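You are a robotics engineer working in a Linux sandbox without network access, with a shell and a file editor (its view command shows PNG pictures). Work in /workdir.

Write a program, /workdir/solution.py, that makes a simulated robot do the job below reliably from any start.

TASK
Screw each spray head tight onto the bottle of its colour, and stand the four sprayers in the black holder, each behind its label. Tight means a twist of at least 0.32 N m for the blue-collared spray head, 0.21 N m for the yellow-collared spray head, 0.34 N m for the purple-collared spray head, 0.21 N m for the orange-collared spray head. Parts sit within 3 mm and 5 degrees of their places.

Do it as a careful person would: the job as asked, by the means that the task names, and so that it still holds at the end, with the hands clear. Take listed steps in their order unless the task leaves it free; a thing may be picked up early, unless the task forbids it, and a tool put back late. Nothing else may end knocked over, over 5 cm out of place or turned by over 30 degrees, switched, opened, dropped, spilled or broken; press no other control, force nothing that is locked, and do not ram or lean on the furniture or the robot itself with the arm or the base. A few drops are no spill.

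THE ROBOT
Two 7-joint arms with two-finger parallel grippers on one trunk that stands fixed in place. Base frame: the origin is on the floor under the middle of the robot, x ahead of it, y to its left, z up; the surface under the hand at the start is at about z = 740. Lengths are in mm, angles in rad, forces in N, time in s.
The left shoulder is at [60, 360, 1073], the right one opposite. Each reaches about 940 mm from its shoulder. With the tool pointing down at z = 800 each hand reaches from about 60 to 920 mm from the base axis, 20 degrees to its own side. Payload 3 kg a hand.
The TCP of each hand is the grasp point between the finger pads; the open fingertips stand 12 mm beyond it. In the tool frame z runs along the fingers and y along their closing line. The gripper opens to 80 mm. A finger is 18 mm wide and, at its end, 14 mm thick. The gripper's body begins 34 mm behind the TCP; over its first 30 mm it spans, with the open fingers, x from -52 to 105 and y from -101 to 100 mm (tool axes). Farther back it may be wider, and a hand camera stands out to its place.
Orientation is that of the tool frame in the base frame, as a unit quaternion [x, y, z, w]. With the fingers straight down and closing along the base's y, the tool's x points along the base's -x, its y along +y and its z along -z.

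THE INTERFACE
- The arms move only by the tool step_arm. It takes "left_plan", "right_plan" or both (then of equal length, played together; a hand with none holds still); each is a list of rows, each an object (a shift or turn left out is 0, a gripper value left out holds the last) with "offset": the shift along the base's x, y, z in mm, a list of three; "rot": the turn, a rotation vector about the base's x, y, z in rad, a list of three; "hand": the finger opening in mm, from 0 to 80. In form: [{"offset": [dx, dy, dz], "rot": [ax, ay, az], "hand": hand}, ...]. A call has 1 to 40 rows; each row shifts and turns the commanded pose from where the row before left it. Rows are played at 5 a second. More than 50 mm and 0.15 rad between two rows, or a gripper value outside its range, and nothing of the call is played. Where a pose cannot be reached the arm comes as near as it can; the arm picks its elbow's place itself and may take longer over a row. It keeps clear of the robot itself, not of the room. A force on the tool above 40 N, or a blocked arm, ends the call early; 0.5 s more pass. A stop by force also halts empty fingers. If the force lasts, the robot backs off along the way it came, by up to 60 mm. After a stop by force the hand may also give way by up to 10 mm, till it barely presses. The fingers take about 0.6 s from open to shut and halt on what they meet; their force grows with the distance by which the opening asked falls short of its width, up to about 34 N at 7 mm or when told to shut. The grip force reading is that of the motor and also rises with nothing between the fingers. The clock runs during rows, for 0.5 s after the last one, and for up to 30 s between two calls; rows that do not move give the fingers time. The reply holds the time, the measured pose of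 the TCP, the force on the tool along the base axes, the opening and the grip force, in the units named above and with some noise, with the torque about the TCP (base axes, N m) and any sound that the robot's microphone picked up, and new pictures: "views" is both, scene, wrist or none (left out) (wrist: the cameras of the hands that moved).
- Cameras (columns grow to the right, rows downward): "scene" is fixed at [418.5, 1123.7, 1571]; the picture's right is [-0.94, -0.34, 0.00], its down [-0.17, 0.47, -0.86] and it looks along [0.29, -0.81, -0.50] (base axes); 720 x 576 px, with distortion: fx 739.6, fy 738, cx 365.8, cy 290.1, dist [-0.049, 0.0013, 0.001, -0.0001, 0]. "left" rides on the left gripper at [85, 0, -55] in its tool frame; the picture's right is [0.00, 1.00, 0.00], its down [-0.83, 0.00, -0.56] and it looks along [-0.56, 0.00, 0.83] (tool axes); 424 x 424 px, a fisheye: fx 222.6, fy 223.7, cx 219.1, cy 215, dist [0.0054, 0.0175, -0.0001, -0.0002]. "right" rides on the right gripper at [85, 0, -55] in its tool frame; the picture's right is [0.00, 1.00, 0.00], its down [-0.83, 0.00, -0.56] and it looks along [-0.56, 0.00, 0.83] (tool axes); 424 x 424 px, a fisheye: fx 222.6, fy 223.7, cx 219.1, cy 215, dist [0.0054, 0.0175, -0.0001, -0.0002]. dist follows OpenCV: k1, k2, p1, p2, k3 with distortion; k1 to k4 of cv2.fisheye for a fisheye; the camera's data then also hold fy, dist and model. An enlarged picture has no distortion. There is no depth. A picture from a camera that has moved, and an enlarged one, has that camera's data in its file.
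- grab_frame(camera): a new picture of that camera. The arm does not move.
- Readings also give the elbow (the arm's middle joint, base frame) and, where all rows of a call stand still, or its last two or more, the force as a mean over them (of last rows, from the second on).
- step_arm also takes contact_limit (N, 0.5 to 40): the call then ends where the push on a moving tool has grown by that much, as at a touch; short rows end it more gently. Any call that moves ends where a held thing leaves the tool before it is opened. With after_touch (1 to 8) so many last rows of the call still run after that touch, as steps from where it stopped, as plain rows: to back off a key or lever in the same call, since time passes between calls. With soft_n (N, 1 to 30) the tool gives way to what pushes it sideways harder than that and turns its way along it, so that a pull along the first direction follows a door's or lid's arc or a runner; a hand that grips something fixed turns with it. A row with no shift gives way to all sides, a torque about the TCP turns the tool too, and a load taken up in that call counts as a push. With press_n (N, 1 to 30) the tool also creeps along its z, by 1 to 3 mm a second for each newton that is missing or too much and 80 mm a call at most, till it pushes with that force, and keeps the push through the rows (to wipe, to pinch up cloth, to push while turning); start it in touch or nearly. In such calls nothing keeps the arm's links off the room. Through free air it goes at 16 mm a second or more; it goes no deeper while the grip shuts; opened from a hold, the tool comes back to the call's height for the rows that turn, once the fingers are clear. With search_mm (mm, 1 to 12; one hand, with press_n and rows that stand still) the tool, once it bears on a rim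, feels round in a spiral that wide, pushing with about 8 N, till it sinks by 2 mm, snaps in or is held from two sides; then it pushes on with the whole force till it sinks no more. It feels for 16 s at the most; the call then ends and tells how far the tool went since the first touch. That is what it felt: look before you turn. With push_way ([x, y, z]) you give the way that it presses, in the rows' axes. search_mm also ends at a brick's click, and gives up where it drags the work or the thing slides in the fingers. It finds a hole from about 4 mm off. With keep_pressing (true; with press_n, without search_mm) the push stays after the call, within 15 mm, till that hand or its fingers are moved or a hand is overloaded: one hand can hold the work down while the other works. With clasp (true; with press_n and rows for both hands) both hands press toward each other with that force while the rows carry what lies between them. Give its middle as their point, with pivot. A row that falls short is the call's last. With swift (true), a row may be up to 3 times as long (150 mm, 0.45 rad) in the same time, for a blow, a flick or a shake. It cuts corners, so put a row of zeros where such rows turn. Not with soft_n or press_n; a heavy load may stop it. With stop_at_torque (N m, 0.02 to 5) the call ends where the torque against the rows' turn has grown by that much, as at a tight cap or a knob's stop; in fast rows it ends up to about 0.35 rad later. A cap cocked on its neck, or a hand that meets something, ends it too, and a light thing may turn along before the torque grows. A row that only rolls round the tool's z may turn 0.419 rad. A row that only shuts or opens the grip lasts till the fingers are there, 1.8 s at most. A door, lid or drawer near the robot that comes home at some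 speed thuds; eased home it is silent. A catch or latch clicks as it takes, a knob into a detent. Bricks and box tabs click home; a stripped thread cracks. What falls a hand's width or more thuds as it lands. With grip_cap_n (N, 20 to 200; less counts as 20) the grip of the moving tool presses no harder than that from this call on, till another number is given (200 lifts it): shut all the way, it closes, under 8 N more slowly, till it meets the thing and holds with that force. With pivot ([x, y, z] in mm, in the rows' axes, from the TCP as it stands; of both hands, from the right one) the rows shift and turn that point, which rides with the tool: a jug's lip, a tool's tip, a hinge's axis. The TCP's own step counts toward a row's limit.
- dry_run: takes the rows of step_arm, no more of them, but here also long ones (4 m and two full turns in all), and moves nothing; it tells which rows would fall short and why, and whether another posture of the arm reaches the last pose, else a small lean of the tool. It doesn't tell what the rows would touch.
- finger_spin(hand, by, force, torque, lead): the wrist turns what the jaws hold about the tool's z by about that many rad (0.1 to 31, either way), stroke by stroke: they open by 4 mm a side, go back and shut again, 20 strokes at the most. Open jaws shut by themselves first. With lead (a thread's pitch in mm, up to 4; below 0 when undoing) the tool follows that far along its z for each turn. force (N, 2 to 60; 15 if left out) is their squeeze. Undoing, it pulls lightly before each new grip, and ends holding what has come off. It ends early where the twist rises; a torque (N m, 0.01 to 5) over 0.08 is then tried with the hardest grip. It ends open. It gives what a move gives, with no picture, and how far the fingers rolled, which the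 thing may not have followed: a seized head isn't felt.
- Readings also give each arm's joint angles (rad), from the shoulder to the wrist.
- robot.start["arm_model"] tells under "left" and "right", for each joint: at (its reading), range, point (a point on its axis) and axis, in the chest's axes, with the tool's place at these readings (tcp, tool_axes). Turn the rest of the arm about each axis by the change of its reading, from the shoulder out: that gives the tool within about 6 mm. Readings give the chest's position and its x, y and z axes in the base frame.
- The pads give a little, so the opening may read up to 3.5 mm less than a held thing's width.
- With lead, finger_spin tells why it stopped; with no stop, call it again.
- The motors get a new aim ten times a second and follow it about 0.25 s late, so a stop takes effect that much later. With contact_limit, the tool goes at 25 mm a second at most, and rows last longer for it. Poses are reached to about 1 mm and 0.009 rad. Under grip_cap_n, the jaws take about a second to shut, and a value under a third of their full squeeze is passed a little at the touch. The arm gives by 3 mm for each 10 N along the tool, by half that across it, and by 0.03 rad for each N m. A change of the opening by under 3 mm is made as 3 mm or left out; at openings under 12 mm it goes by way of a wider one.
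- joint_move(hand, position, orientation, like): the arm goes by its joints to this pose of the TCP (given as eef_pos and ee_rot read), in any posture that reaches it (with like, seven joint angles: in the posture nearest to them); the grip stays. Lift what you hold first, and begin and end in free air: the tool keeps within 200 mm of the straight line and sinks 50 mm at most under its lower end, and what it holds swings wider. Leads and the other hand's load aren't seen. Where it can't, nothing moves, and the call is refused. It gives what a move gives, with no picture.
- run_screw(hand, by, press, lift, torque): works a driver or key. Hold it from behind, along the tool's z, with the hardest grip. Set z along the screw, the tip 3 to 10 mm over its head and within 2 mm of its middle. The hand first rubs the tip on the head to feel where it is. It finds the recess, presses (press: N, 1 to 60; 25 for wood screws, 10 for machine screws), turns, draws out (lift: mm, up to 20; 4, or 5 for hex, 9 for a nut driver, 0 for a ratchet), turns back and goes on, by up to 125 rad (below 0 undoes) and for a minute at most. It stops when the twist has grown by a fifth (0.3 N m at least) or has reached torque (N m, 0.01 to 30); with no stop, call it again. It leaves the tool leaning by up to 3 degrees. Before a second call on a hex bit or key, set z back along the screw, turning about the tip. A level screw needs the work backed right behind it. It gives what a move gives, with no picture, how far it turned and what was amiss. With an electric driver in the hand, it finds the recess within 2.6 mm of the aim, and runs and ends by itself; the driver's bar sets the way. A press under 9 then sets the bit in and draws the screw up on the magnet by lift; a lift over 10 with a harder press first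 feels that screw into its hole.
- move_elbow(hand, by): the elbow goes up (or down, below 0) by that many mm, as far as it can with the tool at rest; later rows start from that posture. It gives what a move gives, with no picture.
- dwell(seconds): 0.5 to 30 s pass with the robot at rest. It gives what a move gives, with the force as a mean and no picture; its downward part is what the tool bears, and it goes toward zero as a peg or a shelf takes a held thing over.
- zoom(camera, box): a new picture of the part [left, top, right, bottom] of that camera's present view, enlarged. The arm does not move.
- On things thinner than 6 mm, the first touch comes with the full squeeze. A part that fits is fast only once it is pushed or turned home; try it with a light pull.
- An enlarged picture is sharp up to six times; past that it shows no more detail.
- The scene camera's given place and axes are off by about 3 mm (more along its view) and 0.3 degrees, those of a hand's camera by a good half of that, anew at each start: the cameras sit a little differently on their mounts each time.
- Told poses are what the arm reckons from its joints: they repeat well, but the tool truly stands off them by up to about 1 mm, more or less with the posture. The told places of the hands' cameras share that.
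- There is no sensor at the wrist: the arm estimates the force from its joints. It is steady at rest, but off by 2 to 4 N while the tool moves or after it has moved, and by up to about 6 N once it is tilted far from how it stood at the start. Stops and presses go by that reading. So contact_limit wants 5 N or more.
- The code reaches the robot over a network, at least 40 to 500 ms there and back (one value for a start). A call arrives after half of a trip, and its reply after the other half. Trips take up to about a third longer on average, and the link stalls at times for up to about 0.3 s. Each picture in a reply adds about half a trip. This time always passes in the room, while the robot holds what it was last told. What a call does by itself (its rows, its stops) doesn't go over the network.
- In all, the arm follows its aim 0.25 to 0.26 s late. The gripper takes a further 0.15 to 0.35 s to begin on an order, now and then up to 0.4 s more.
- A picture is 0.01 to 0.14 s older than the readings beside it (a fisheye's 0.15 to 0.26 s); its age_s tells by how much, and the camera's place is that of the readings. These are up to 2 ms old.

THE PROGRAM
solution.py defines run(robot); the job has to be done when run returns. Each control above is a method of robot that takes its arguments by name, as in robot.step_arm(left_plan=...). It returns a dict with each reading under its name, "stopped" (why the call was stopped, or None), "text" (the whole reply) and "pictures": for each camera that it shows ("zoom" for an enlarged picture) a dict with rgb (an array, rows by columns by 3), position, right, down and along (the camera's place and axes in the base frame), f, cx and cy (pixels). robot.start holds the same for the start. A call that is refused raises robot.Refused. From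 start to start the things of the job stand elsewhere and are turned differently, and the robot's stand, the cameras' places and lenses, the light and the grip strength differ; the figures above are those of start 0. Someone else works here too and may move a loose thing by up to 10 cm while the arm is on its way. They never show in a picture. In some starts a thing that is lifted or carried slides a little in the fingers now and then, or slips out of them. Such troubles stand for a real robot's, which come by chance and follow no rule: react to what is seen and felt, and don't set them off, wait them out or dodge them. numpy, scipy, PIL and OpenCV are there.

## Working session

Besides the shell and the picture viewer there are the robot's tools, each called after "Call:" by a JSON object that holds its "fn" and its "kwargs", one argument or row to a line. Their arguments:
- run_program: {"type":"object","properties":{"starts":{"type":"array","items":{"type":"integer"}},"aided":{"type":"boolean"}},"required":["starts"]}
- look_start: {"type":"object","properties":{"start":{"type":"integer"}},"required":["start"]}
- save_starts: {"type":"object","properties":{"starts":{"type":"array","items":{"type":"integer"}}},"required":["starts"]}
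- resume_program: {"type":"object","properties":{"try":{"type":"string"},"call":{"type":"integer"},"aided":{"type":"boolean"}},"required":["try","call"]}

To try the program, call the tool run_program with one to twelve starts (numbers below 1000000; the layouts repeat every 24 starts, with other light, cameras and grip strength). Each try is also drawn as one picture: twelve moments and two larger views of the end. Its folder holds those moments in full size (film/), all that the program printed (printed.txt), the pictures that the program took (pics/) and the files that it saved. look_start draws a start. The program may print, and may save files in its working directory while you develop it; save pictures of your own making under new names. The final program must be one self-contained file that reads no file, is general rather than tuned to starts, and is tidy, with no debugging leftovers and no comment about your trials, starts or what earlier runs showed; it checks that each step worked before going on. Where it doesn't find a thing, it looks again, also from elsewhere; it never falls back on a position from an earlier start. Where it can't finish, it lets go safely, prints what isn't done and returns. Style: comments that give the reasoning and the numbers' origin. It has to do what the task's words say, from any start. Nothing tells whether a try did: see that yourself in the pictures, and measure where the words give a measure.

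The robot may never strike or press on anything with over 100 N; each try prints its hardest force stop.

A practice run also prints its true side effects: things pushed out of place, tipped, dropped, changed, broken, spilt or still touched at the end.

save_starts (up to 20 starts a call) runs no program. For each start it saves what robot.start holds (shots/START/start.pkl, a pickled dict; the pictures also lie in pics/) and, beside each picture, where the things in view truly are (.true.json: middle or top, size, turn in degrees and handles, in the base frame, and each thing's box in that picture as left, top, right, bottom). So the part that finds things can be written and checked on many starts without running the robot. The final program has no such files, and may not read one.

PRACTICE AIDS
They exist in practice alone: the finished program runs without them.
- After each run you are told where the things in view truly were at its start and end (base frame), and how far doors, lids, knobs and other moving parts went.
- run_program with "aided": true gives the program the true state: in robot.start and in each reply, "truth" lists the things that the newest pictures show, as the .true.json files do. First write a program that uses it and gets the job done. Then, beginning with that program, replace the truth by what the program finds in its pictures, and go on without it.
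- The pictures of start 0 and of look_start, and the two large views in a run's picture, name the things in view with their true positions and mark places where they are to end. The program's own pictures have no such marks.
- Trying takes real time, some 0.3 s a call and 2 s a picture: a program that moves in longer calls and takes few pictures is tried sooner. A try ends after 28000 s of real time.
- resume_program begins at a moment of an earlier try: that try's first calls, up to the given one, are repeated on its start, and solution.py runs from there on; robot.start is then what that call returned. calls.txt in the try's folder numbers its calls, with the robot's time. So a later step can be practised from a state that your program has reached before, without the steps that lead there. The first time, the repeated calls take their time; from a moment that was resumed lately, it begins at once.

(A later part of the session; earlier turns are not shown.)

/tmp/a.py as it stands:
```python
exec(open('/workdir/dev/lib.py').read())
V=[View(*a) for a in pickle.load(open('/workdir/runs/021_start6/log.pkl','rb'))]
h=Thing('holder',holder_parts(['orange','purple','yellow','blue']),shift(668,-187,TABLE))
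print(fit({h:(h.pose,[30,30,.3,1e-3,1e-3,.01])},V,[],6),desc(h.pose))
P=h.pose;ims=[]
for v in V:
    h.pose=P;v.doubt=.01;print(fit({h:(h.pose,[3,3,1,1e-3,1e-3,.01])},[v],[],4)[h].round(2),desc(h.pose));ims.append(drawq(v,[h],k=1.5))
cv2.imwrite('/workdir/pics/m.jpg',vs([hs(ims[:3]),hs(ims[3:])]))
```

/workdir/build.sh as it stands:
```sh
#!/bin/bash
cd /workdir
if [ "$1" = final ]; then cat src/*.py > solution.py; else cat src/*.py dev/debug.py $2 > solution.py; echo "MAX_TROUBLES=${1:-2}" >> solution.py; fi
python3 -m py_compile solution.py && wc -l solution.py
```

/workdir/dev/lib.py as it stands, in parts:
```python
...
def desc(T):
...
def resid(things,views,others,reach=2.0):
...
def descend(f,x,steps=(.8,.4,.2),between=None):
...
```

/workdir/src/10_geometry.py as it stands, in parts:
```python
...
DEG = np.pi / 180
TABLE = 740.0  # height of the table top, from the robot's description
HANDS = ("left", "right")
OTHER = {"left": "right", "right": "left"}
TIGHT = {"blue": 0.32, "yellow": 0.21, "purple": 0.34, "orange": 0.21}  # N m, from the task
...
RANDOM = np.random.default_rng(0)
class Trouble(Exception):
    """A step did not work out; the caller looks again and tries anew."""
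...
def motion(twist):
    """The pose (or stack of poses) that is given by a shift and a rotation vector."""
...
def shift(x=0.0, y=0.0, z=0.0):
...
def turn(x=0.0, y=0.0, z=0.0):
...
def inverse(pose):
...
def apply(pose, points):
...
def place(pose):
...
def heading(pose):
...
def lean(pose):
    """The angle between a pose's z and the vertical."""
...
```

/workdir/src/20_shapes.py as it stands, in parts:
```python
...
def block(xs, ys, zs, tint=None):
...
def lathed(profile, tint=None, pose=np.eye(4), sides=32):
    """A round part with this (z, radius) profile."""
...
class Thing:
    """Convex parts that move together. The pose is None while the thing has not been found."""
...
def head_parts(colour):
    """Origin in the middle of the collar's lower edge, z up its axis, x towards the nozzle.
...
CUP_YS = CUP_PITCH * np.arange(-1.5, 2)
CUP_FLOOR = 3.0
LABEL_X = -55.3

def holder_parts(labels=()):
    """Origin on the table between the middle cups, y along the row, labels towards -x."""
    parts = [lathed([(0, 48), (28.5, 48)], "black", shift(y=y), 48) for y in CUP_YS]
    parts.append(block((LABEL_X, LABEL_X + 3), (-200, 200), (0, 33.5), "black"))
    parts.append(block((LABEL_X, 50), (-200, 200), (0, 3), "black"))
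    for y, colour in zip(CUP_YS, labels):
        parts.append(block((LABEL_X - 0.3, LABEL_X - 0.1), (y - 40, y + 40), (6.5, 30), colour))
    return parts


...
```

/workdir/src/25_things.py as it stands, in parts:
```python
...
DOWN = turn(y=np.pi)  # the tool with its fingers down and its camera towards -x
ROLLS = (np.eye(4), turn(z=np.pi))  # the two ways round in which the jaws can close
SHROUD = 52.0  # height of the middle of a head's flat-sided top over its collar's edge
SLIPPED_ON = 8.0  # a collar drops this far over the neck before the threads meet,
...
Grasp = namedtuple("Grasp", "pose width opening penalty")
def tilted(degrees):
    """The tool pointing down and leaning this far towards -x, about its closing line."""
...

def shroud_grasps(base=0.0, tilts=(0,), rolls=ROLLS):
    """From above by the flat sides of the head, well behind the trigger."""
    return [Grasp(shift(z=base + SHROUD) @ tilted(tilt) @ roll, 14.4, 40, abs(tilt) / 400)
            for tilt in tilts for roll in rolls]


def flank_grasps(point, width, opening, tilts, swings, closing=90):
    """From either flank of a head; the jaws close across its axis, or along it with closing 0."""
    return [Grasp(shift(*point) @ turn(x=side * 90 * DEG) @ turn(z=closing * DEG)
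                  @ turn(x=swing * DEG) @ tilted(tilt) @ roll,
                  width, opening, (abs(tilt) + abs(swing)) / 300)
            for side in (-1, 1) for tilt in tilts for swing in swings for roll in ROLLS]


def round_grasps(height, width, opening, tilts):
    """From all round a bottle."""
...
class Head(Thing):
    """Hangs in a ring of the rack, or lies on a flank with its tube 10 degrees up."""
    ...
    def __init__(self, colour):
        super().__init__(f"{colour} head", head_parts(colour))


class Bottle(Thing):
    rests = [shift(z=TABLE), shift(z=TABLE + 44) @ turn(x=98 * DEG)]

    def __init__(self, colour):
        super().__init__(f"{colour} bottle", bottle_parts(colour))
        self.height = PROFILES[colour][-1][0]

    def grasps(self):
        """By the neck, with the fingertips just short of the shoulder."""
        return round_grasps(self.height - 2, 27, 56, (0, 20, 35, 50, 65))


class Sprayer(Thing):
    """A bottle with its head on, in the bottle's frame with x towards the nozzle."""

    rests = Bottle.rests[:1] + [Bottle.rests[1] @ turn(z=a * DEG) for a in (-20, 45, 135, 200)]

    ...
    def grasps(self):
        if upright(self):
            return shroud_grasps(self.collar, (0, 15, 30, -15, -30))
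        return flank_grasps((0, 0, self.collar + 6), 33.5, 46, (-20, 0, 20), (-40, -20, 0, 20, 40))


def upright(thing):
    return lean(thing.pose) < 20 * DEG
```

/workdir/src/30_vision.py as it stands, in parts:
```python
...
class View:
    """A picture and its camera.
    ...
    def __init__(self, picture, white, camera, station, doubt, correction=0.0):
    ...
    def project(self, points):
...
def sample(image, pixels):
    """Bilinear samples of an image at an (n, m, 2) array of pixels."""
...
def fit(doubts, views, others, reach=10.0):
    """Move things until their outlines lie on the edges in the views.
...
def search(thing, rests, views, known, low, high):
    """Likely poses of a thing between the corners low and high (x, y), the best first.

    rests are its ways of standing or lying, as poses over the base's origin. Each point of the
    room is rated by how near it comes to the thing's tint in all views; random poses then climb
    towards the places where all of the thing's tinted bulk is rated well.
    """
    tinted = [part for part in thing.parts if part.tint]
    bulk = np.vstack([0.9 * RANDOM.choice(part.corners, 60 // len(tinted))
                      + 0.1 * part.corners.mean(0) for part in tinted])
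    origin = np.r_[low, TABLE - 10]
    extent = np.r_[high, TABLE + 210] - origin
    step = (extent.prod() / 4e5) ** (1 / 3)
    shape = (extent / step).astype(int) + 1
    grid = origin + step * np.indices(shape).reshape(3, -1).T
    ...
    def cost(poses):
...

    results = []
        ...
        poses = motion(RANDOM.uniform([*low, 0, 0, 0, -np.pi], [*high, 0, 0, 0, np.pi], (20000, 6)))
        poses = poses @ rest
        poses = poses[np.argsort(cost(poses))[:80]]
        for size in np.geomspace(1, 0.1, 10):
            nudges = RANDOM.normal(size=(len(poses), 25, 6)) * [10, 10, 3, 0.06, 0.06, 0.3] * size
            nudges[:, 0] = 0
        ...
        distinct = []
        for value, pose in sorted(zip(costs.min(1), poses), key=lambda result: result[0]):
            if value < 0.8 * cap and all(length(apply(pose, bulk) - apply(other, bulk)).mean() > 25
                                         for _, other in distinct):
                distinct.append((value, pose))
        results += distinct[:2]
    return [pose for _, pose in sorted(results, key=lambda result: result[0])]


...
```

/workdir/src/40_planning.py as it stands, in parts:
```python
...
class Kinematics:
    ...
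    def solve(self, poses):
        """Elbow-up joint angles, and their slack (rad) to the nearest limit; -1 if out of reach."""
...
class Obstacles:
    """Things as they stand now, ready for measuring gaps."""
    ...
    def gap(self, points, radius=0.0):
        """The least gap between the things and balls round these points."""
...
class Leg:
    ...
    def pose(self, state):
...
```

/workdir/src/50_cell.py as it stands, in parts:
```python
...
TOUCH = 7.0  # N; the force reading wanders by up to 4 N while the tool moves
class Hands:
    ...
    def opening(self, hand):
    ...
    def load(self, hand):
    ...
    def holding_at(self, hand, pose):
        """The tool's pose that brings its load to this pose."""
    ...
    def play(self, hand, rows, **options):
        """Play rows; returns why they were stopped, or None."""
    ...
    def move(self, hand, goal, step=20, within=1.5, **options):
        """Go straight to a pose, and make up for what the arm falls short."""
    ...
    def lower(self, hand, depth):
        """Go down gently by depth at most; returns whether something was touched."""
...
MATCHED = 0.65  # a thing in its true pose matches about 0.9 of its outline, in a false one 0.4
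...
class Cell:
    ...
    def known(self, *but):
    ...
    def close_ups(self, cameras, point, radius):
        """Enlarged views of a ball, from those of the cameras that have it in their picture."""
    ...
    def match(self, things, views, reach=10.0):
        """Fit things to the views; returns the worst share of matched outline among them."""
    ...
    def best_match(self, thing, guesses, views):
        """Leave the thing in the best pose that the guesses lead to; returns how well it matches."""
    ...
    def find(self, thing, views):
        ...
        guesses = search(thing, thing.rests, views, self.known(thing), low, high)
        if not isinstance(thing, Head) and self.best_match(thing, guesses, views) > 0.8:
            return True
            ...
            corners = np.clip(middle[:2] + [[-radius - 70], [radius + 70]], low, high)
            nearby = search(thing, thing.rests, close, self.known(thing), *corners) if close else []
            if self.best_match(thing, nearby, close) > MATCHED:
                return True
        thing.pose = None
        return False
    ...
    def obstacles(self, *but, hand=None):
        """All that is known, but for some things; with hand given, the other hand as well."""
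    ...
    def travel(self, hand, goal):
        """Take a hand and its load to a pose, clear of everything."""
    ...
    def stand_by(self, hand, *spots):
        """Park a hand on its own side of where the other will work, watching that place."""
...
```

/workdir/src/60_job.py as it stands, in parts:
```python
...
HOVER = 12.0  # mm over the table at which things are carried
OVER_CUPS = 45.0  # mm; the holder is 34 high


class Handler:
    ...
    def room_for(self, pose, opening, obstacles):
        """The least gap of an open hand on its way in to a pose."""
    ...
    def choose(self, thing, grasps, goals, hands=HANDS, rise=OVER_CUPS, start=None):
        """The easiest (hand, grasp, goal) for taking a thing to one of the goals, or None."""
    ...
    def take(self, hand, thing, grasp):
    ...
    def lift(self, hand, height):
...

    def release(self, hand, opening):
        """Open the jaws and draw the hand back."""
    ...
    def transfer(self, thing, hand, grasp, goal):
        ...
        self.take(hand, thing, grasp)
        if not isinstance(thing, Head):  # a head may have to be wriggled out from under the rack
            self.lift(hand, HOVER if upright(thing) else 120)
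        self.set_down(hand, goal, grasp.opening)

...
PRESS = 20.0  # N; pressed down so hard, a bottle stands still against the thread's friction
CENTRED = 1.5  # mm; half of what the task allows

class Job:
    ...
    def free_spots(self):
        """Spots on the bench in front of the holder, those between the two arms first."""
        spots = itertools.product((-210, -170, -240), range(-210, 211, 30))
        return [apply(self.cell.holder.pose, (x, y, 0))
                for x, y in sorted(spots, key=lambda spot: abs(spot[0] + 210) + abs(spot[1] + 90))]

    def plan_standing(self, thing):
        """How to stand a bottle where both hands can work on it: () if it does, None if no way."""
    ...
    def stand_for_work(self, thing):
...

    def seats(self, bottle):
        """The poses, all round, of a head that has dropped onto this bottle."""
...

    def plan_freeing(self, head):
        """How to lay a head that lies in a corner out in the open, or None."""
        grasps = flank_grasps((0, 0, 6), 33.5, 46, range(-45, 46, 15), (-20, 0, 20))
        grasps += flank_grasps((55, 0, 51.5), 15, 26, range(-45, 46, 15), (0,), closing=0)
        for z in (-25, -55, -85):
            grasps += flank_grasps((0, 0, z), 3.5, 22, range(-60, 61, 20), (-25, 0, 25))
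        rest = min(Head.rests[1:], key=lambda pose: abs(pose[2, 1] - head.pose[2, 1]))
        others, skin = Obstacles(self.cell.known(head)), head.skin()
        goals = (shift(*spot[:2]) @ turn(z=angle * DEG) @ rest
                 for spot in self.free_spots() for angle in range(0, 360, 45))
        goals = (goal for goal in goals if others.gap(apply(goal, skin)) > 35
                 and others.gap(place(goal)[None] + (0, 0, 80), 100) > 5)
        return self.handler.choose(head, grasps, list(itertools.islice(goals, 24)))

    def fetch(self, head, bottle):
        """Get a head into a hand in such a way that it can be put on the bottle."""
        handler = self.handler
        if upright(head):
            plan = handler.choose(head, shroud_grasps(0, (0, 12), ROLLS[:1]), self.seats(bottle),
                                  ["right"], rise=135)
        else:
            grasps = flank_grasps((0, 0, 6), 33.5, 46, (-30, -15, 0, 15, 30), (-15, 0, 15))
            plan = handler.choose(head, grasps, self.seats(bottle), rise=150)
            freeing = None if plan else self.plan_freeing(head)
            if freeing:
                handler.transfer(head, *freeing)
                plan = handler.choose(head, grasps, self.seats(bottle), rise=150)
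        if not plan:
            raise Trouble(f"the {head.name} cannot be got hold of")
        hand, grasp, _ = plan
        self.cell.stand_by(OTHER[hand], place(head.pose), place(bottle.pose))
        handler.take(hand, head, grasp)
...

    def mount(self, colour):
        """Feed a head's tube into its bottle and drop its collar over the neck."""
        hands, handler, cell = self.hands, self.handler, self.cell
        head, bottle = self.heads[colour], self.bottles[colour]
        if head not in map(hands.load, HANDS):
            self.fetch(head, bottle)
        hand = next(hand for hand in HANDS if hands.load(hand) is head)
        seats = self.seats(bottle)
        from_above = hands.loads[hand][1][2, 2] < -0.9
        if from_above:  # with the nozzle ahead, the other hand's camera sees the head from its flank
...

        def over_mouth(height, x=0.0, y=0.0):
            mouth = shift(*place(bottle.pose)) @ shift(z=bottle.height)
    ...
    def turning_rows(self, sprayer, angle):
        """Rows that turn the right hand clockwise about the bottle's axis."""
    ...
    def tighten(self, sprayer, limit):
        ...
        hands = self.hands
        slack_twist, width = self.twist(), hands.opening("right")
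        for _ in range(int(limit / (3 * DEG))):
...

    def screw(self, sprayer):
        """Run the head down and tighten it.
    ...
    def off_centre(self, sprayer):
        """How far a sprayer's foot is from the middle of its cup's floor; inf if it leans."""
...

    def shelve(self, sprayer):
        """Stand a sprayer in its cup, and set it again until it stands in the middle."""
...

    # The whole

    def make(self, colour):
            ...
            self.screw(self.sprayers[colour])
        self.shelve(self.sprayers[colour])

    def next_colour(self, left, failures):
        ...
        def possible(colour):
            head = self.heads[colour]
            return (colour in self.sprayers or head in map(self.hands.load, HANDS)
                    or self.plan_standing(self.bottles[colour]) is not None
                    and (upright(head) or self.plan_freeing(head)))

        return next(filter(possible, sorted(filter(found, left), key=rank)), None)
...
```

```bash
cd /workdir && cat runs/021_start6/trace.txt; python3 /tmp/a.py
```

```text
[32s c5] TROUBLE the left hand finds no way to [ 751. -337.  915.] < _run_module_as_main _run_code <module> run _main travel
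Traceback (most recent call last):
  File "solution.py", line 1851, in run
    try: _main(_S['job']) if '_main' in globals() else _S['job'].run()
         ~~~~~^^^^^^^^^^^
  File "solution.py", line 1873, in _main
    c.travel('left', c.holder.pose @ shift(*eye) @ DOWN @ shift(-85, 0, 55))
    ~~~~~~~~^^^^^^^^^^^^^^^^^^^^^^^^^^^^^^^^^^^^^^^^^^^^^^^^^^^^^^^^^^^^^^^^
  File "solution.py", line 1806, in f
    t = time.process_time(); r = g(self, *a, **k)
                                 ~^^^^^^^^^^^^^^^
  File "solution.py", line 1249, in travel
    raise Trouble(f"the {hand} hand finds no way to {place(goal).round()}")
<run_path>.Trouble: the left hand finds no way to [ 751. -337.  915.]

[32s c5] end real 11s cpu 1sTraceback (most recent call last):
  File "/tmp/a.py", line 2, in <module>
    V=[View(*a) for a in pickle.load(open('/workdir/runs/021_start6/log.pkl','rb'))]
                                     ~~~~^^^^^^^^^^^^^^^^^^^^^^^^^^^^^^^^^^^^^^^^^
FileNotFoundError: [Errno 2] No such file or directory: '/workdir/runs/021_start6/log.pkl'
```

View /workdir/pics/m.jpg

```text
The path /workdir/pics/m.jpg does not exist. Please provide a valid path.
```

```bash
cd /workdir && cat > dev/e11.py <<'EOF'

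def _main(job):
    c, H = job.cell, job.hands; log = []
    for h, eye, tg in (('left', (0, 150, 230), (0, 150, 0)), ('left', (-220, 0, 230), (0, 150, 0)), ('left', (-60, 50, 150), (0, -150, 0)), ('right', (0, -150, 230), (0, -150, 0)), ('right', (-220, -150, 150), (0, -150, 0))):
      try:
        c.stand_by(OTHER[h], apply(c.holder.pose, eye))
        c.travel(h, c.holder.pose @ shift(*eye) @ DOWN @ shift(-85, 0, 55))
        v = c.close_ups([h], apply(c.holder.pose, tg), 75)[0]; log.append(v.args)
      except Trouble: pass
    pickle.dump(log, open('log.pkl', 'wb'))
EOF
./build.sh 9 "/tmp/r.py dev/e11.py"; sed -i 's/021_start6/022_start6/' /tmp/a.py
```

```text
1878 solution.py
```

Call:
{"fn": "resume_program", "kwargs": {
  "try": "019_start6",
  "call": 29
}}

```text
start 6: the program ran to its end; ended at 71 s after 29 calls; force stops 0; side effects: none; picture: runs/022_start6/film.png
truly, at the start (base frame, mm): blue bottle middle [617.0, 81.0, 809.0], turned -81.0 degrees; yellow bottle middle [482.0, -30.0, 811.0], turned -97.0 degrees; purple bottle middle [834.0, 55.0, 809.0], turned -53.0 degrees; orange bottle middle [475.0, 104.0, 811.0], turned -23.0 degrees; blue-collared spray head middle [713.0, -485.0, 839.0], turned -90.0 degrees; yellow-collared spray head middle [503.0, -485.0, 839.0], turned -90.0 degrees; purple-collared spray head middle [573.0, -485.0, 839.0], turned -90.0 degrees; orange-collared spray head middle [643.0, -485.0, 839.0], turned -90.0 degrees; yellow trigger middle [503.0, -457.0, 885.0], turned to -0.0 degrees (shut 0.0, open 20.0); purple trigger middle [573.0, -457.0, 885.0], turned to -0.0 degrees (shut 0.0, open 20.0); orange trigger middle [643.0, -457.0, 885.0], turned to -0.0 degrees (shut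 0.0, open 20.0); blue trigger middle [713.0, -457.0, 885.0], turned to -0.0 degrees (shut 0.0, open 20.0)
truly, at the end (base frame, mm): blue bottle middle [617.0, 81.0, 809.0], turned -81.0 degrees; yellow bottle middle [482.0, -30.0, 811.0], turned -97.0 degrees; purple bottle middle [834.0, 55.0, 809.0], turned -53.0 degrees; orange bottle middle [475.0, 104.0, 811.0], turned -23.0 degrees; blue-collared spray head middle [713.0, -485.0, 839.0], turned -90.0 degrees; yellow-collared spray head middle [503.0, -485.0, 839.0], turned -90.0 degrees; purple-collared spray head middle [573.0, -485.0, 839.0], turned -90.0 degrees; orange-collared spray head middle [643.0, -485.0, 839.0], turned -90.0 degrees; yellow trigger middle [503.0, -457.0, 885.0], turned to -0.0 degrees (shut 0.0, open 20.0); purple trigger middle [573.0, -457.0, 885.0], turned to -0.0 degrees (shut 0.0, open 20.0); orange trigger middle [643.0, -457.0, 885.0], turned to -0.0 degrees (shut 0.0, open 20.0); blue trigger middle [713.0, -457.0, 885.0], turned to -0.0 degrees (shut 0.0, open 20.0); lane divider middle [548.0, -775.0, 775.0], turned -90.0 degrees
truly, parts that move: yellow trigger turns from 0 (shut) to 20 (open) degrees: -0 at the start, -0 to -0 on the way, -0 at the end; purple trigger turns from 0 (shut) to 20 (open) degrees: -0 at the start, -0 to -0 on the way, -0 at the end; orange trigger turns from 0 (shut) to 20 (open) degrees: -0 at the start, -0 to -0 on the way, -0 at the end; blue trigger turns from 0 (shut) to 20 (open) degrees: -0 at the start, -0 to -0 on the way, -0 at the end
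```

```bash
cd /workdir && cat runs/022_start6/trace.txt; python3 /tmp/a.py
```

```text
[71s c26] end real 37s cpu 1s
{<__main__.Thing object at 0x7ff823b73cb0>: np.float64(0.9563318777292577)} (667.1,-187.3,740.3) head -0.0 lean 0.0
0.95 (667.8,-187.7,740.5) head 0.1 lean 0.0
0.88 (666.4,-187.6,741.2) head 0.1 lean 0.1
0.95 (667.4,-187.8,740.1) head 0.0 lean 0.0
0.97 (668.0,-186.8,741.4) head -0.1 lean 0.0
0.99 (666.7,-187.4,741.7) head -0.2 lean 0.1
```

View /workdir/pics/m.jpg

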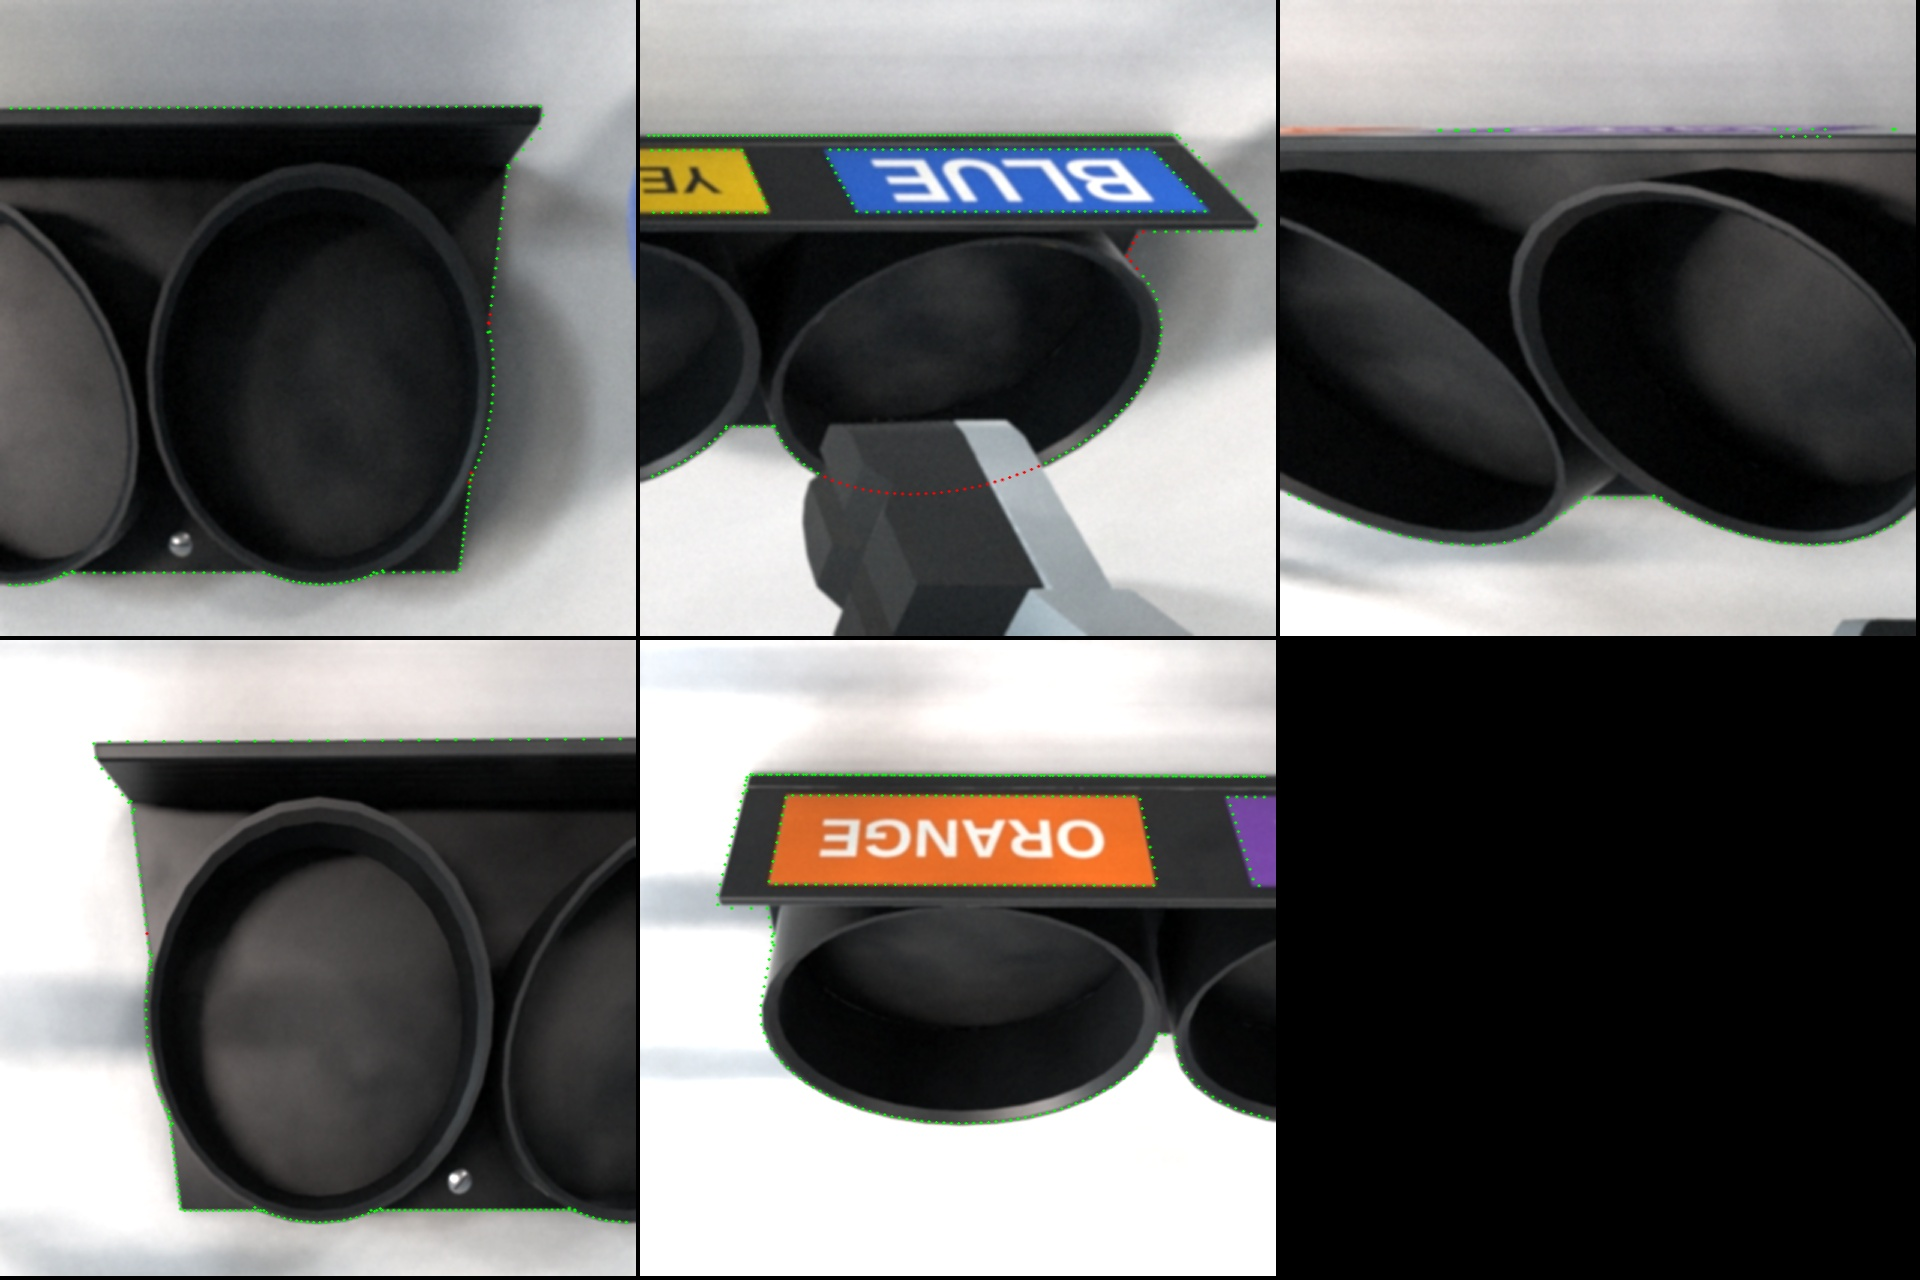

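```bash
cd /workdir && cat > /tmp/a.py <<'EOF'
exec(open('/workdir/dev/lib.py').read())
V=[View(*a) for a in pickle.load(open('/workdir/runs/022_start6/log.pkl','rb'))]
for v in V: v.hands=[]
def parts(x):
    r,hc,lx,hs_,L,bx,lw,l0,l1=x
    p=[lathed([(0,r),(hc,r)],'black',shift(y=y),48) for y in CUP_YS]+[block((lx,lx+3),(-L,L),(0,hs_),'black'),block((lx,bx),(-L,L),(0,4),'black')]
    return p+[block((lx-.3,lx-.1),(y-lw,y+lw),(l0,l1),c) for y,c in zip(CUP_YS,['orange','purple','yellow','blue'])]
P=[shift(667.5,-187.3,TABLE)]*5
def between(x):
    for i,v in enumerate(V):
        h=Thing('h',parts(x),P[i]);v.doubt=.01;fit({h:(h.pose,[3,3,.5,1e-3,1e-3,.01])},[v],[],3);P[i]=h.pose
    print([desc(p)[:22] for p in P])
def f(x):
    p=parts(x);return np.mean([resid([Thing('h',p,P[i])],[v],[]) for i,v in enumerate(V)])
x=descend(f,[48,30,-55,34,200,50,40,7.5,30.5],(.4,.3,.2,.1),between)
# near rim check: brightness profile along x through cup centre at rim height
for i,y in((0,150),(3,-150)):
    for d,n in(((1,0),'x'),((0,1),'y')):
      for s in(-1,1):
        rs=np.arange(42,52,.5);pts=np.array([(s*r*d[0],y+s*r*d[1],x[1]) for r in rs]);c=sample(V[i].rgb,V[i].project(apply(P[i],pts))[None])[0].mean(1)
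        print(i,n,s,(c*100).round().astype(int))
EOF
python3 /tmp/a.py
```

```text
['(667.6,-187.9,740.1) h', '(666.7,-187.3,740.0) h', '(667.6,-187.7,738.8) h', '(667.9,-186.7,740.6) h', '(667.6,-187.4,740.1) h']
0.4 0.283 [48.0, 30.0, -55.0, 34.0, 200.0, 50.0, 40.0, 7.1, 30.5]
['(667.6,-187.9,740.2) h', '(666.7,-187.3,740.0) h', '(667.2,-187.8,738.7) h', '(667.9,-186.7,740.9) h', '(667.7,-187.4,740.1) h']
0.3 0.225 [48.0, 30.0, -55.0, 34.0, 200.0, 50.0, 40.3, 6.5, 30.5]
['(667.6,-187.9,740.2) h', '(666.8,-187.3,740.0) h', '(667.1,-187.8,738.8) h', '(667.9,-186.6,741.1) h', '(667.8,-187.3,740.1) h']
0.2 0.211 [48.0, 30.0, -55.0, 34.0, 200.0, 50.0, 40.3, 6.3, 30.5]
['(667.6,-187.9,740.3) h', '(666.8,-187.3,740.0) h', '(667.1,-187.7,738.8) h', '(667.8,-186.6,741.3) h', '(667.8,-187.3,740.1) h']
0.1 0.205 [48.0, 30.0, -55.0, 34.0, 200.0, 50.0, 40.3, 6.3, 30.5]
0 x -1 [ 3  4  5 12 15 15 15 17 20 21 18  6  1  1  1  2  2  4  3  5]
0 x 1 [10  9 10 11 14 18 20 20 21 22 25 32 48 68 79 81 82 82 82 82]
0 y -1 [ 2  2  2  4  8 10 10 13 22 30 32 24 10  2  1  1  0  1  6 21]
0 y 1 [11 11 12 15 22 27 29 29 28 25 21 23 29 34 35 36 38 39 40 41]
3 x -1 [ 6  6  8 19 21 21 21 26 39 40 36 10  3  3  3  4  3  5  4  5]
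3 x 1 [ 10  10  10  11  15  20  23  24  24  26  30  37  59  88 101 102 102 102 102 103]
3 y -1 [ 5  5  6  6  8 13 16 17 18 29 47 57 62 73 81 83 84 85 85 86]
3 y 1 [15 16 22 30 33 33 33 32 32 30 23 10  2  1  1  2  4  7 16 27]
```

```bash
cd /workdir && cat > dev/tw.py <<'EOF'
import sys,re
for r in sys.argv[1:]:
    out=[]
    for l in open(f'/workdir/runs/{r}/trace.txt'):
        m=re.match(r' +tw (\S+) r(\S+) l(\S+) w(\S+) (\S+) F.*\] \[(.*)\]',l)
        if m:
            y=[float(x) for x in m[6].split(',') if x.strip()]
            if not out: t0=float(m[1]);w0=m[5]
            out.append(f"{float(m[1])-t0:.2f}"[1:]+(f"@{(y[1]-y[0]+180)%360-180:.0f}" if len(y)==2 else ''));last=m
        elif out: print(r,name,' '.join(out[-16:]),f'n{len(out)} w{last[4]} {w0}>{last[5]}');out=[]
        if '] screw' in l: name=l.split()[3]
EOF
python3 dev/tw.py 019_start3 019_start6; grep -c "lower True r.*w14" runs/019_start*/trace.txt
```

```text
019_start3 yellow .00@-19 .23@-22 .27@-24 .20@-26 .39@-29 .30@-32 .30@-35 .40@-38 .58@-39 .65@-39 .77@-40 n11 w15.6 55.0>54.8
019_start3 orange .00@52 .12@50 .20@47 .19@45 .22@42 .32@39 .30@36 .24@33 .51@32 .62@32 n10 w15.2 55.4>55.2
019_start6 yellow .00@-10 .11@-12 .22@-15 .17@-18 .28@-21 .19@-24 .27@-27 .63@-27 .82@-27 .82@-27 n10 w15.4 58.3>57.8
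019_start6 orange .00@-61 .26@-64 .27@-67 .35@-70 .45@-72 .49@-75 .49@-78 .66@-79 .66@-80 .75@-80 .68@-79 .76@-80 n12 w15.4 58.7>57.2
019_start6 purple .00@-72 .25@-74 .25@-77 .44@-79 .36@-82 .46@-85 .51@-88 .57@-91 .62@-93 .72@-95 .79@-95 .88@-95 n12 w15.8 59.9>60.7
runs/019_start3/trace.txt:11
runs/019_start6/trace.txt:8
```

```bash
cd /workdir && python3 - <<'EOF'
def sub(p,*pairs):
    s=open(p).read()
    for a,b in pairs:
        assert s.count(a)==1,(p,a,s.count(a));s=s.replace(a,b)
    open(p,'w').write(s)
def cut(p,a,b,new):
    s=open(p).read();i=s.index(a);j=s.index(b,i) if b else len(s);open(p,'w').write(s[:i]+new+s[j:])
open('dev/ed.py','w').write('''def sub(p,*pairs):
    s=open(p).read()
    for a,b in pairs:
        assert s.count(a)==1,(p,a,s.count(a));s=s.replace(a,b)
    open(p,'w').write(s)
def cut(p,a,b,new):
    s=open(p).read();i=s.index(a);j=s.index(b,i) if b else len(s);open(p,'w').write(s[:i]+new+s[j:])
G,S,T,V,P,C,J=['/workdir/src/'+n+'.py' for n in ('10_geometry','20_shapes','25_things','30_vision','40_planning','50_cell','60_job')]
''')
exec(open('dev/ed.py').read())
sub(S,('CUP_FLOOR = 3.0\nLABEL_X = -55.3','CUP_FLOOR = 4.0\nLABEL_X = -55.2'),('(0, 48), (28.5, 48)','(0, 47.8), (30, 47.8)'),('(0, 33.5)','(0, 34)'),('(LABEL_X, 50), (-200, 200), (0, 3)','(LABEL_X, 49.8), (-200, 200), (0, CUP_FLOOR)'),('(6.5, 30), colour','(6.5, 30.5), colour'))
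cut(T,'def shroud_grasps','def flank_grasps','''def shroud_grasps(base=0.0, tilts=(0,)):
    """By the flat sides of the head's top, best with the camera behind, where no trigger is in its way."""
    return [Grasp(shift(z=base + SHROUD) @ tilted(tilt) @ roll, 14.4, 40, abs(tilt) / 150 + penalty)
            for tilt in tilts for roll, penalty in zip(ROLLS, (0, 0.4))]


''')
sub(T,('''        super().__init__(f"{colour} head", head_parts(colour))
''','''        super().__init__(f"{colour} head", head_parts(colour))

    def threaded(self):
        """Whether the tube goes down through a ring or a neck; nothing else holds a head so high."""
        return lean(self.pose) < 60 * DEG and place(self.pose)[2] > TABLE + 110

    def grasps(self):
        """The holds in which it can be put on a bottle."""
        return (shroud_grasps(0, range(-60, 61, 15))
                + flank_grasps((0, 0, 7), 34, 46, range(-30, 31, 15), (-15, 0, 15)))

    def makeshift_grasps(self):
        """By the collar, the nozzle or the tube: good enough for getting it out of a corner."""
        grasps = flank_grasps((0, 0, 7), 34, 46, range(-45, 46, 15), (-20, 0, 20))
        grasps += flank_grasps((55, 0, 50), 15, 26, range(-45, 46, 15), (0,), closing=0)
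        for z in (-25, -55, -85):
            grasps += flank_grasps((0, 0, z), 3.5, 22, range(-60, 61, 20), (-25, 0, 25))
        return grasps
'''))
cut(T,'''        if upright(self):
            return shroud''','\n\ndef upright','''        if upright(self):
            return shroud_grasps(self.collar, range(-30, 31, 15))
        return (shroud_grasps(self.collar, range(-75, 76, 15))
                + flank_grasps((0, 0, self.collar + 7), 34, 46, (-20, 0, 20), range(-80, 81, 20)))
''')
sub(V,('''    rests are its ways of standing or lying, as poses over the base's origin. Each point of the
    room is rated by how near it comes to the thing's tint in all views; random poses then climb
    towards the places where all of the thing's tinted bulk is rated well.
''','''    rests are its ways of standing or lying, as poses over the base's origin; None stands for any
    way at all. Each point of the room is rated by how near it comes to the thing's tint in all
    views; random poses then climb towards where all of the thing's tinted bulk is rated well.
'''),('''        poses = poses @ rest
''','''        if rest is None:
            rest = motion(np.c_[np.zeros((len(poses), 2)), TABLE + RANDOM.uniform(10, 160, len(poses)),
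                                Rotation.from_quat(RANDOM.normal(size=(len(poses), 4))).as_rotvec()])
        poses = poses @ rest
'''),('[10, 10, 3, 0.06, 0.06, 0.3] * size','nudge * size'),
('''        poses = poses[np.argsort(cost(poses))[:80]]
''','''        nudge = [10, 10, 3, 0.06, 0.06, 0.3] if rest.ndim == 2 else [10, 10, 10, 0.3, 0.3, 0.3]
        poses = poses[np.argsort(cost(poses))[:80]]
'''),('results += distinct[:2]','results += distinct[:2 if rest.ndim == 2 else 6]'))
sub(C,('''            nearby = search(thing, thing.rests, close, self.known(thing), *corners) if close else []
            if self.best_match(thing, nearby, close) > MATCHED:
                return True
''','''            nearby = search(thing, thing.rests + [None], close, self.known(thing), *corners) if close else []
            if self.best_match(thing, nearby, close) > MATCHED:
                return True
'''),('''key=lambda result: result[0])
        share, thing.pose = best''','''key=lambda result: result[0])
            if best[0] > 0.93:
                break
        share, thing.pose = best'''),('self.best_match(thing, guesses, views) > 0.8:','self.best_match(thing, guesses, views) > 0.85:'))

cut(J,'    def plan_freeing','    def mount','''    def plan_freeing(self, head):
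        """How to lay a head that lies in a corner out in the open, or None."""
        rest = min(Head.rests[1:], key=lambda pose: abs(pose[2, 1] - head.pose[2, 1]))
        others, skin = Obstacles(self.cell.known(head)), head.skin()
        goals = (shift(*spot[:2]) @ turn(z=angle * DEG) @ rest
                 for spot in self.free_spots() for angle in range(0, 360, 45))
        goals = (goal for goal in goals if others.gap(apply(goal, skin)) > 35
                 and others.gap(place(goal)[None] + (0, 0, 80), 100) > 5)
        return self.handler.choose(head, head.makeshift_grasps(), list(itertools.islice(goals, 24)))

    def plan_fetching(self, head, seats):
        """How to take a head to one of these seats, or None; best with the hand that will screw."""
        return (self.handler.choose(head, head.grasps(), seats, ["right"], rise=DRAW)
                or self.handler.choose(head, head.grasps(), seats, ["left"], rise=DRAW))

    def fetch(self, head, bottle):
        """Get a head into a hand in such a way that it can be put on the bottle."""
        seats = bottle.seats(place(bottle.pose))
        plan = self.plan_fetching(head, seats)
        freeing = None if plan else self.plan_freeing(head)
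        if freeing:
            self.handler.transfer(head, *freeing)
            plan = self.plan_fetching(head, seats)
        if not plan:
            raise Trouble(f"the {head.name} cannot be got hold of")
        hand, grasp, _ = plan
        self.cell.stand_by(OTHER[hand], place(head.pose), place(bottle.pose))
        self.handler.take(hand, head, grasp)
        self.handler.lift_out(hand)

''')
cut(J,'    def seats(self, bottle):','    def plan_freeing','')
sub(T,('''        return round_grasps(self.height - 2, 27, 56, (0, 20, 35, 50, 65))
''','''        return round_grasps(self.height - 2, 27, 56, (0, 20, 35, 50, 65))

    def seats(self, foot):
        """The poses, all round, of a head that has dropped onto the bottle standing at foot."""
        return [shift(*foot) @ shift(z=self.height - SLIPPED_ON) @ turn(z=angle * DEG)
                for angle in range(0, 360, 15)]
'''))
cut(J,'        seats = self.seats(bottle)\n','        def over_mouth','''        seats, obstacles = bottle.seats(place(bottle.pose)), cell.obstacles(head)
        tools = np.array([hands.holding_at(hand, seat) for seat in seats])
        slack = hands.arms[hand].solve([tools, shift(z=DRAW) @ tools])[1].reshape(2, -1).min(0)
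        room = np.array([handler.room_for(tool, 46, obstacles) for tool in tools])
        # With the jaws closing along y, this hand's camera looks square to the other hand's.
        merit = np.minimum(slack, 0.4) + np.minimum(room, 3) / 4 + 0.25 * abs(tools[:, 1, 1])
        facing = turn(z=heading(seats[merit.argmax()]))

''')
sub(J,('''OVER_CUPS = 45.0  # mm; the holder is 34 high
''','''OVER_CUPS = 42.0  # mm over the cups' floor; the holder rises 30 above it
DRAW = 140.0  # mm by which a head is raised: the tube is 117 long, and a ring 10 deep
'''),
('''    def release(self, hand, opening):''','''    def lift_out(self, hand):
        """Raise what was just taken; a lying head is left to travel, which can wriggle it out."""
        hands, thing = self.hands, self.hands.load(hand)
        if not isinstance(thing, Head):
            self.lift(hand, HOVER if upright(thing) else 60)
        elif thing.threaded():
            hands.move(hand, hands.holding_at(hand, thing.pose @ shift(z=DRAW)), step=12, within=2)

    def release(self, hand, opening):'''),
('''        if not isinstance(thing, Head):  # a head may have to be wriggled out from under the rack
            self.lift(hand, HOVER if upright(thing) else 120)
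''','''        self.lift_out(hand)
'''))
cut(J,'        slack_twist, width = ','    def screw','''        slack_twist, width, ample = self.twist(), hands.opening("right"), 0
        for _ in range(int(limit / (3 * DEG))):
            prised = hands.opening("right") > width + 0.5
            stopped = hands.play("right", self.turning_rows(sprayer, 3 * DEG) + [{}, {}])
            if stopped:
                raise Trouble(stopped)
            # The readings wander by 0.15 N m, so a second sign is awaited: the flat head prises the
            # jaws open once the twist exceeds their squeeze times the pads' width, about 0.55 N m.
            twist = self.twist() - slack_twist
            ample = ample + 1 if twist > TIGHT[sprayer.colour] + 0.15 else 0
            if ample >= 2 and (prised or twist > 1) or ample >= 10:
                return True
        return False

''')
cut(J,'    def shelve(self','    # The whole','''    def plan_shelving(self, sprayer):
        """How to take a sprayer to its cup, or None; best with the nozzle pointing from the label."""
        cup = self.cell.cup(sprayer.colour)
        neighbours = Obstacles(self.cell.known(sprayer, self.cell.holder))
        if self.off_centre(sprayer) < IN_CUP:
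            choices = [[heading(sprayer.pose) - heading(cup)]]
        else:
            choices = [np.arange(-limit, limit + 1, 15) * DEG for limit in (0, 30, 180)]
        for angles in choices:
            goals = [cup @ turn(z=angle) for angle in angles]
            goals = [goal for goal in goals if neighbours.gap(apply(goal, sprayer.skin())) > 3]
            plan = self.handler.choose(sprayer, sprayer.grasps(), goals)
            if plan:
                return plan
        return None

    def shelve(self, sprayer):
        """Stand a sprayer in its cup, or set it anew if it is in there already."""
        hands, handler, cell = self.hands, self.handler, self.cell
        plan = self.plan_shelving(sprayer)
        if not plan:
            self.stand_for_work(sprayer)
            plan = self.plan_shelving(sprayer)
        if not plan:
            raise Trouble(f"no hand can take the {sprayer.name} to its cup")
        hand, grasp, goal = plan
        facing = inverse(cell.cup(sprayer.colour)) @ goal

        def over_floor(height, x=0.0):
            return cell.cup(sprayer.colour) @ shift(x, 0, height) @ facing

        def measure():
            handler.measure(hand, [sprayer, cell.holder], (apply(sprayer.pose, (0, 0, 70)), 115))

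        cell.stand_by(OTHER[hand], place(sprayer.pose), place(goal))
        handler.take(hand, sprayer, grasp)
        if self.off_centre(sprayer) >= IN_CUP:
            handler.lift_out(hand)
            # It stays low, where a fall would not topple it, until it is just before its label.
            before = over_floor(HOVER - CUP_FLOOR, LABEL_X - 58)
            if upright(sprayer) and Obstacles(cell.known(sprayer)).gap(apply(before, sprayer.skin())) > 12:
                cell.travel(hand, hands.holding_at(hand, before))
                measure()
            cell.travel(hand, hands.holding_at(hand, over_floor(OVER_CUPS)))
            measure()
            hands.move(hand, hands.holding_at(hand, over_floor(OVER_CUPS - 10)), step=10, within=1)
        hands.move(hand, hands.holding_at(hand, over_floor(4)), step=5, contact_limit=TOUCH)
        measure()
        hands.move(hand, hands.holding_at(hand, over_floor(3)), step=5, within=0.5)
        hands.lower(hand, 10)
        handler.release(hand, grasp.opening)
        measure()

''')
sub(J,('''        self.shelve(self.sprayers[colour])
''','''        for allowed in CENTRED:
            self.shelve(self.sprayers[colour])
            if self.off_centre(self.sprayers[colour]) < allowed:
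                return
        raise Trouble(f"the {colour} sprayer does not stand in the middle of its cup")
'''),('CENTRED = 1.5  # mm; half of what the task allows','''IN_CUP = 10.0  # mm from a cup's middle; a bottle has up to 6 of play there
CENTRED = (1.5, 1.5, 2.0, 2.5)  # mm, for one setting after another; the task allows 3'''),
('''            head = self.heads[colour]
            return (colour in self.sprayers or head in map(self.hands.load, HANDS)
                    or self.plan_standing(self.bottles[colour]) is not None
                    and (upright(head) or self.plan_freeing(head)))
''','''            head, bottle = self.heads[colour], self.bottles[colour]
            return (colour in self.sprayers or head in map(self.hands.load, HANDS)
                    or self.plan_standing(bottle) is not None
                    and (self.plan_fetching(head, bottle.seats(self.free_spots()[0]))
                         or self.plan_freeing(head)))
'''),
('''        spots = itertools.product((-210, -170, -240), range(-210, 211, 30))''','''        spots = itertools.product((-175, -205, -235), range(-210, 211, 30))'''),('abs(spot[0] + 210)','2 * abs(spot[0] + 175)'))
EOF
./build.sh 5; cat > dev/s.sh <<'EOF'
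#!/bin/bash
# summary of traces
for r in "$@"; do for d in /workdir/runs/$r*; do echo "== $(basename $d)"; python3 - $d/trace.txt <<'P'
import sys,re
L=open(sys.argv[1]).read().split('\n');o='';st='';n=0
for i,l in enumerate(L):
    m=re.match(r'\[(\d+)s c(\d+)\] (\w+) ?(.*)',l)
    if l.startswith('   lower') and st=='mount': n+=1
    if m:
        if st=='mount' and n: o+=f'(hops{n})'
        st=m[3];n=0
        if st=='TROUBLE': o+=f'\n  !c{m[2]} '+re.sub(r'_run_\w+ |<module> |run ','',m[4])[:150]+' '+(L[i+1][:150].strip() if L[i+1].startswith('   v') else '')+'\n'
        elif st=='end': o+=f' END {m[1]}s c{m[2]} {m[4]}'
        elif st not in('back_off','survey'): o+=f' {st[:3]}:{m[4][:1]}{m[2]}'
    elif 'DONE' in l: o+='='+l.split()[-1]
    elif 'find False' in l or 'slow' in l or 'Error' in l or 'calib' in l and 'False' in l or 'dry:' in l: o+='\n  ?'+l.strip()[:170]+'\n'
print(re.sub(r'\n+','\n',o))
P
done; done
EOF
chmod +x dev/s.sh
```

```text
1905 solution.py
```

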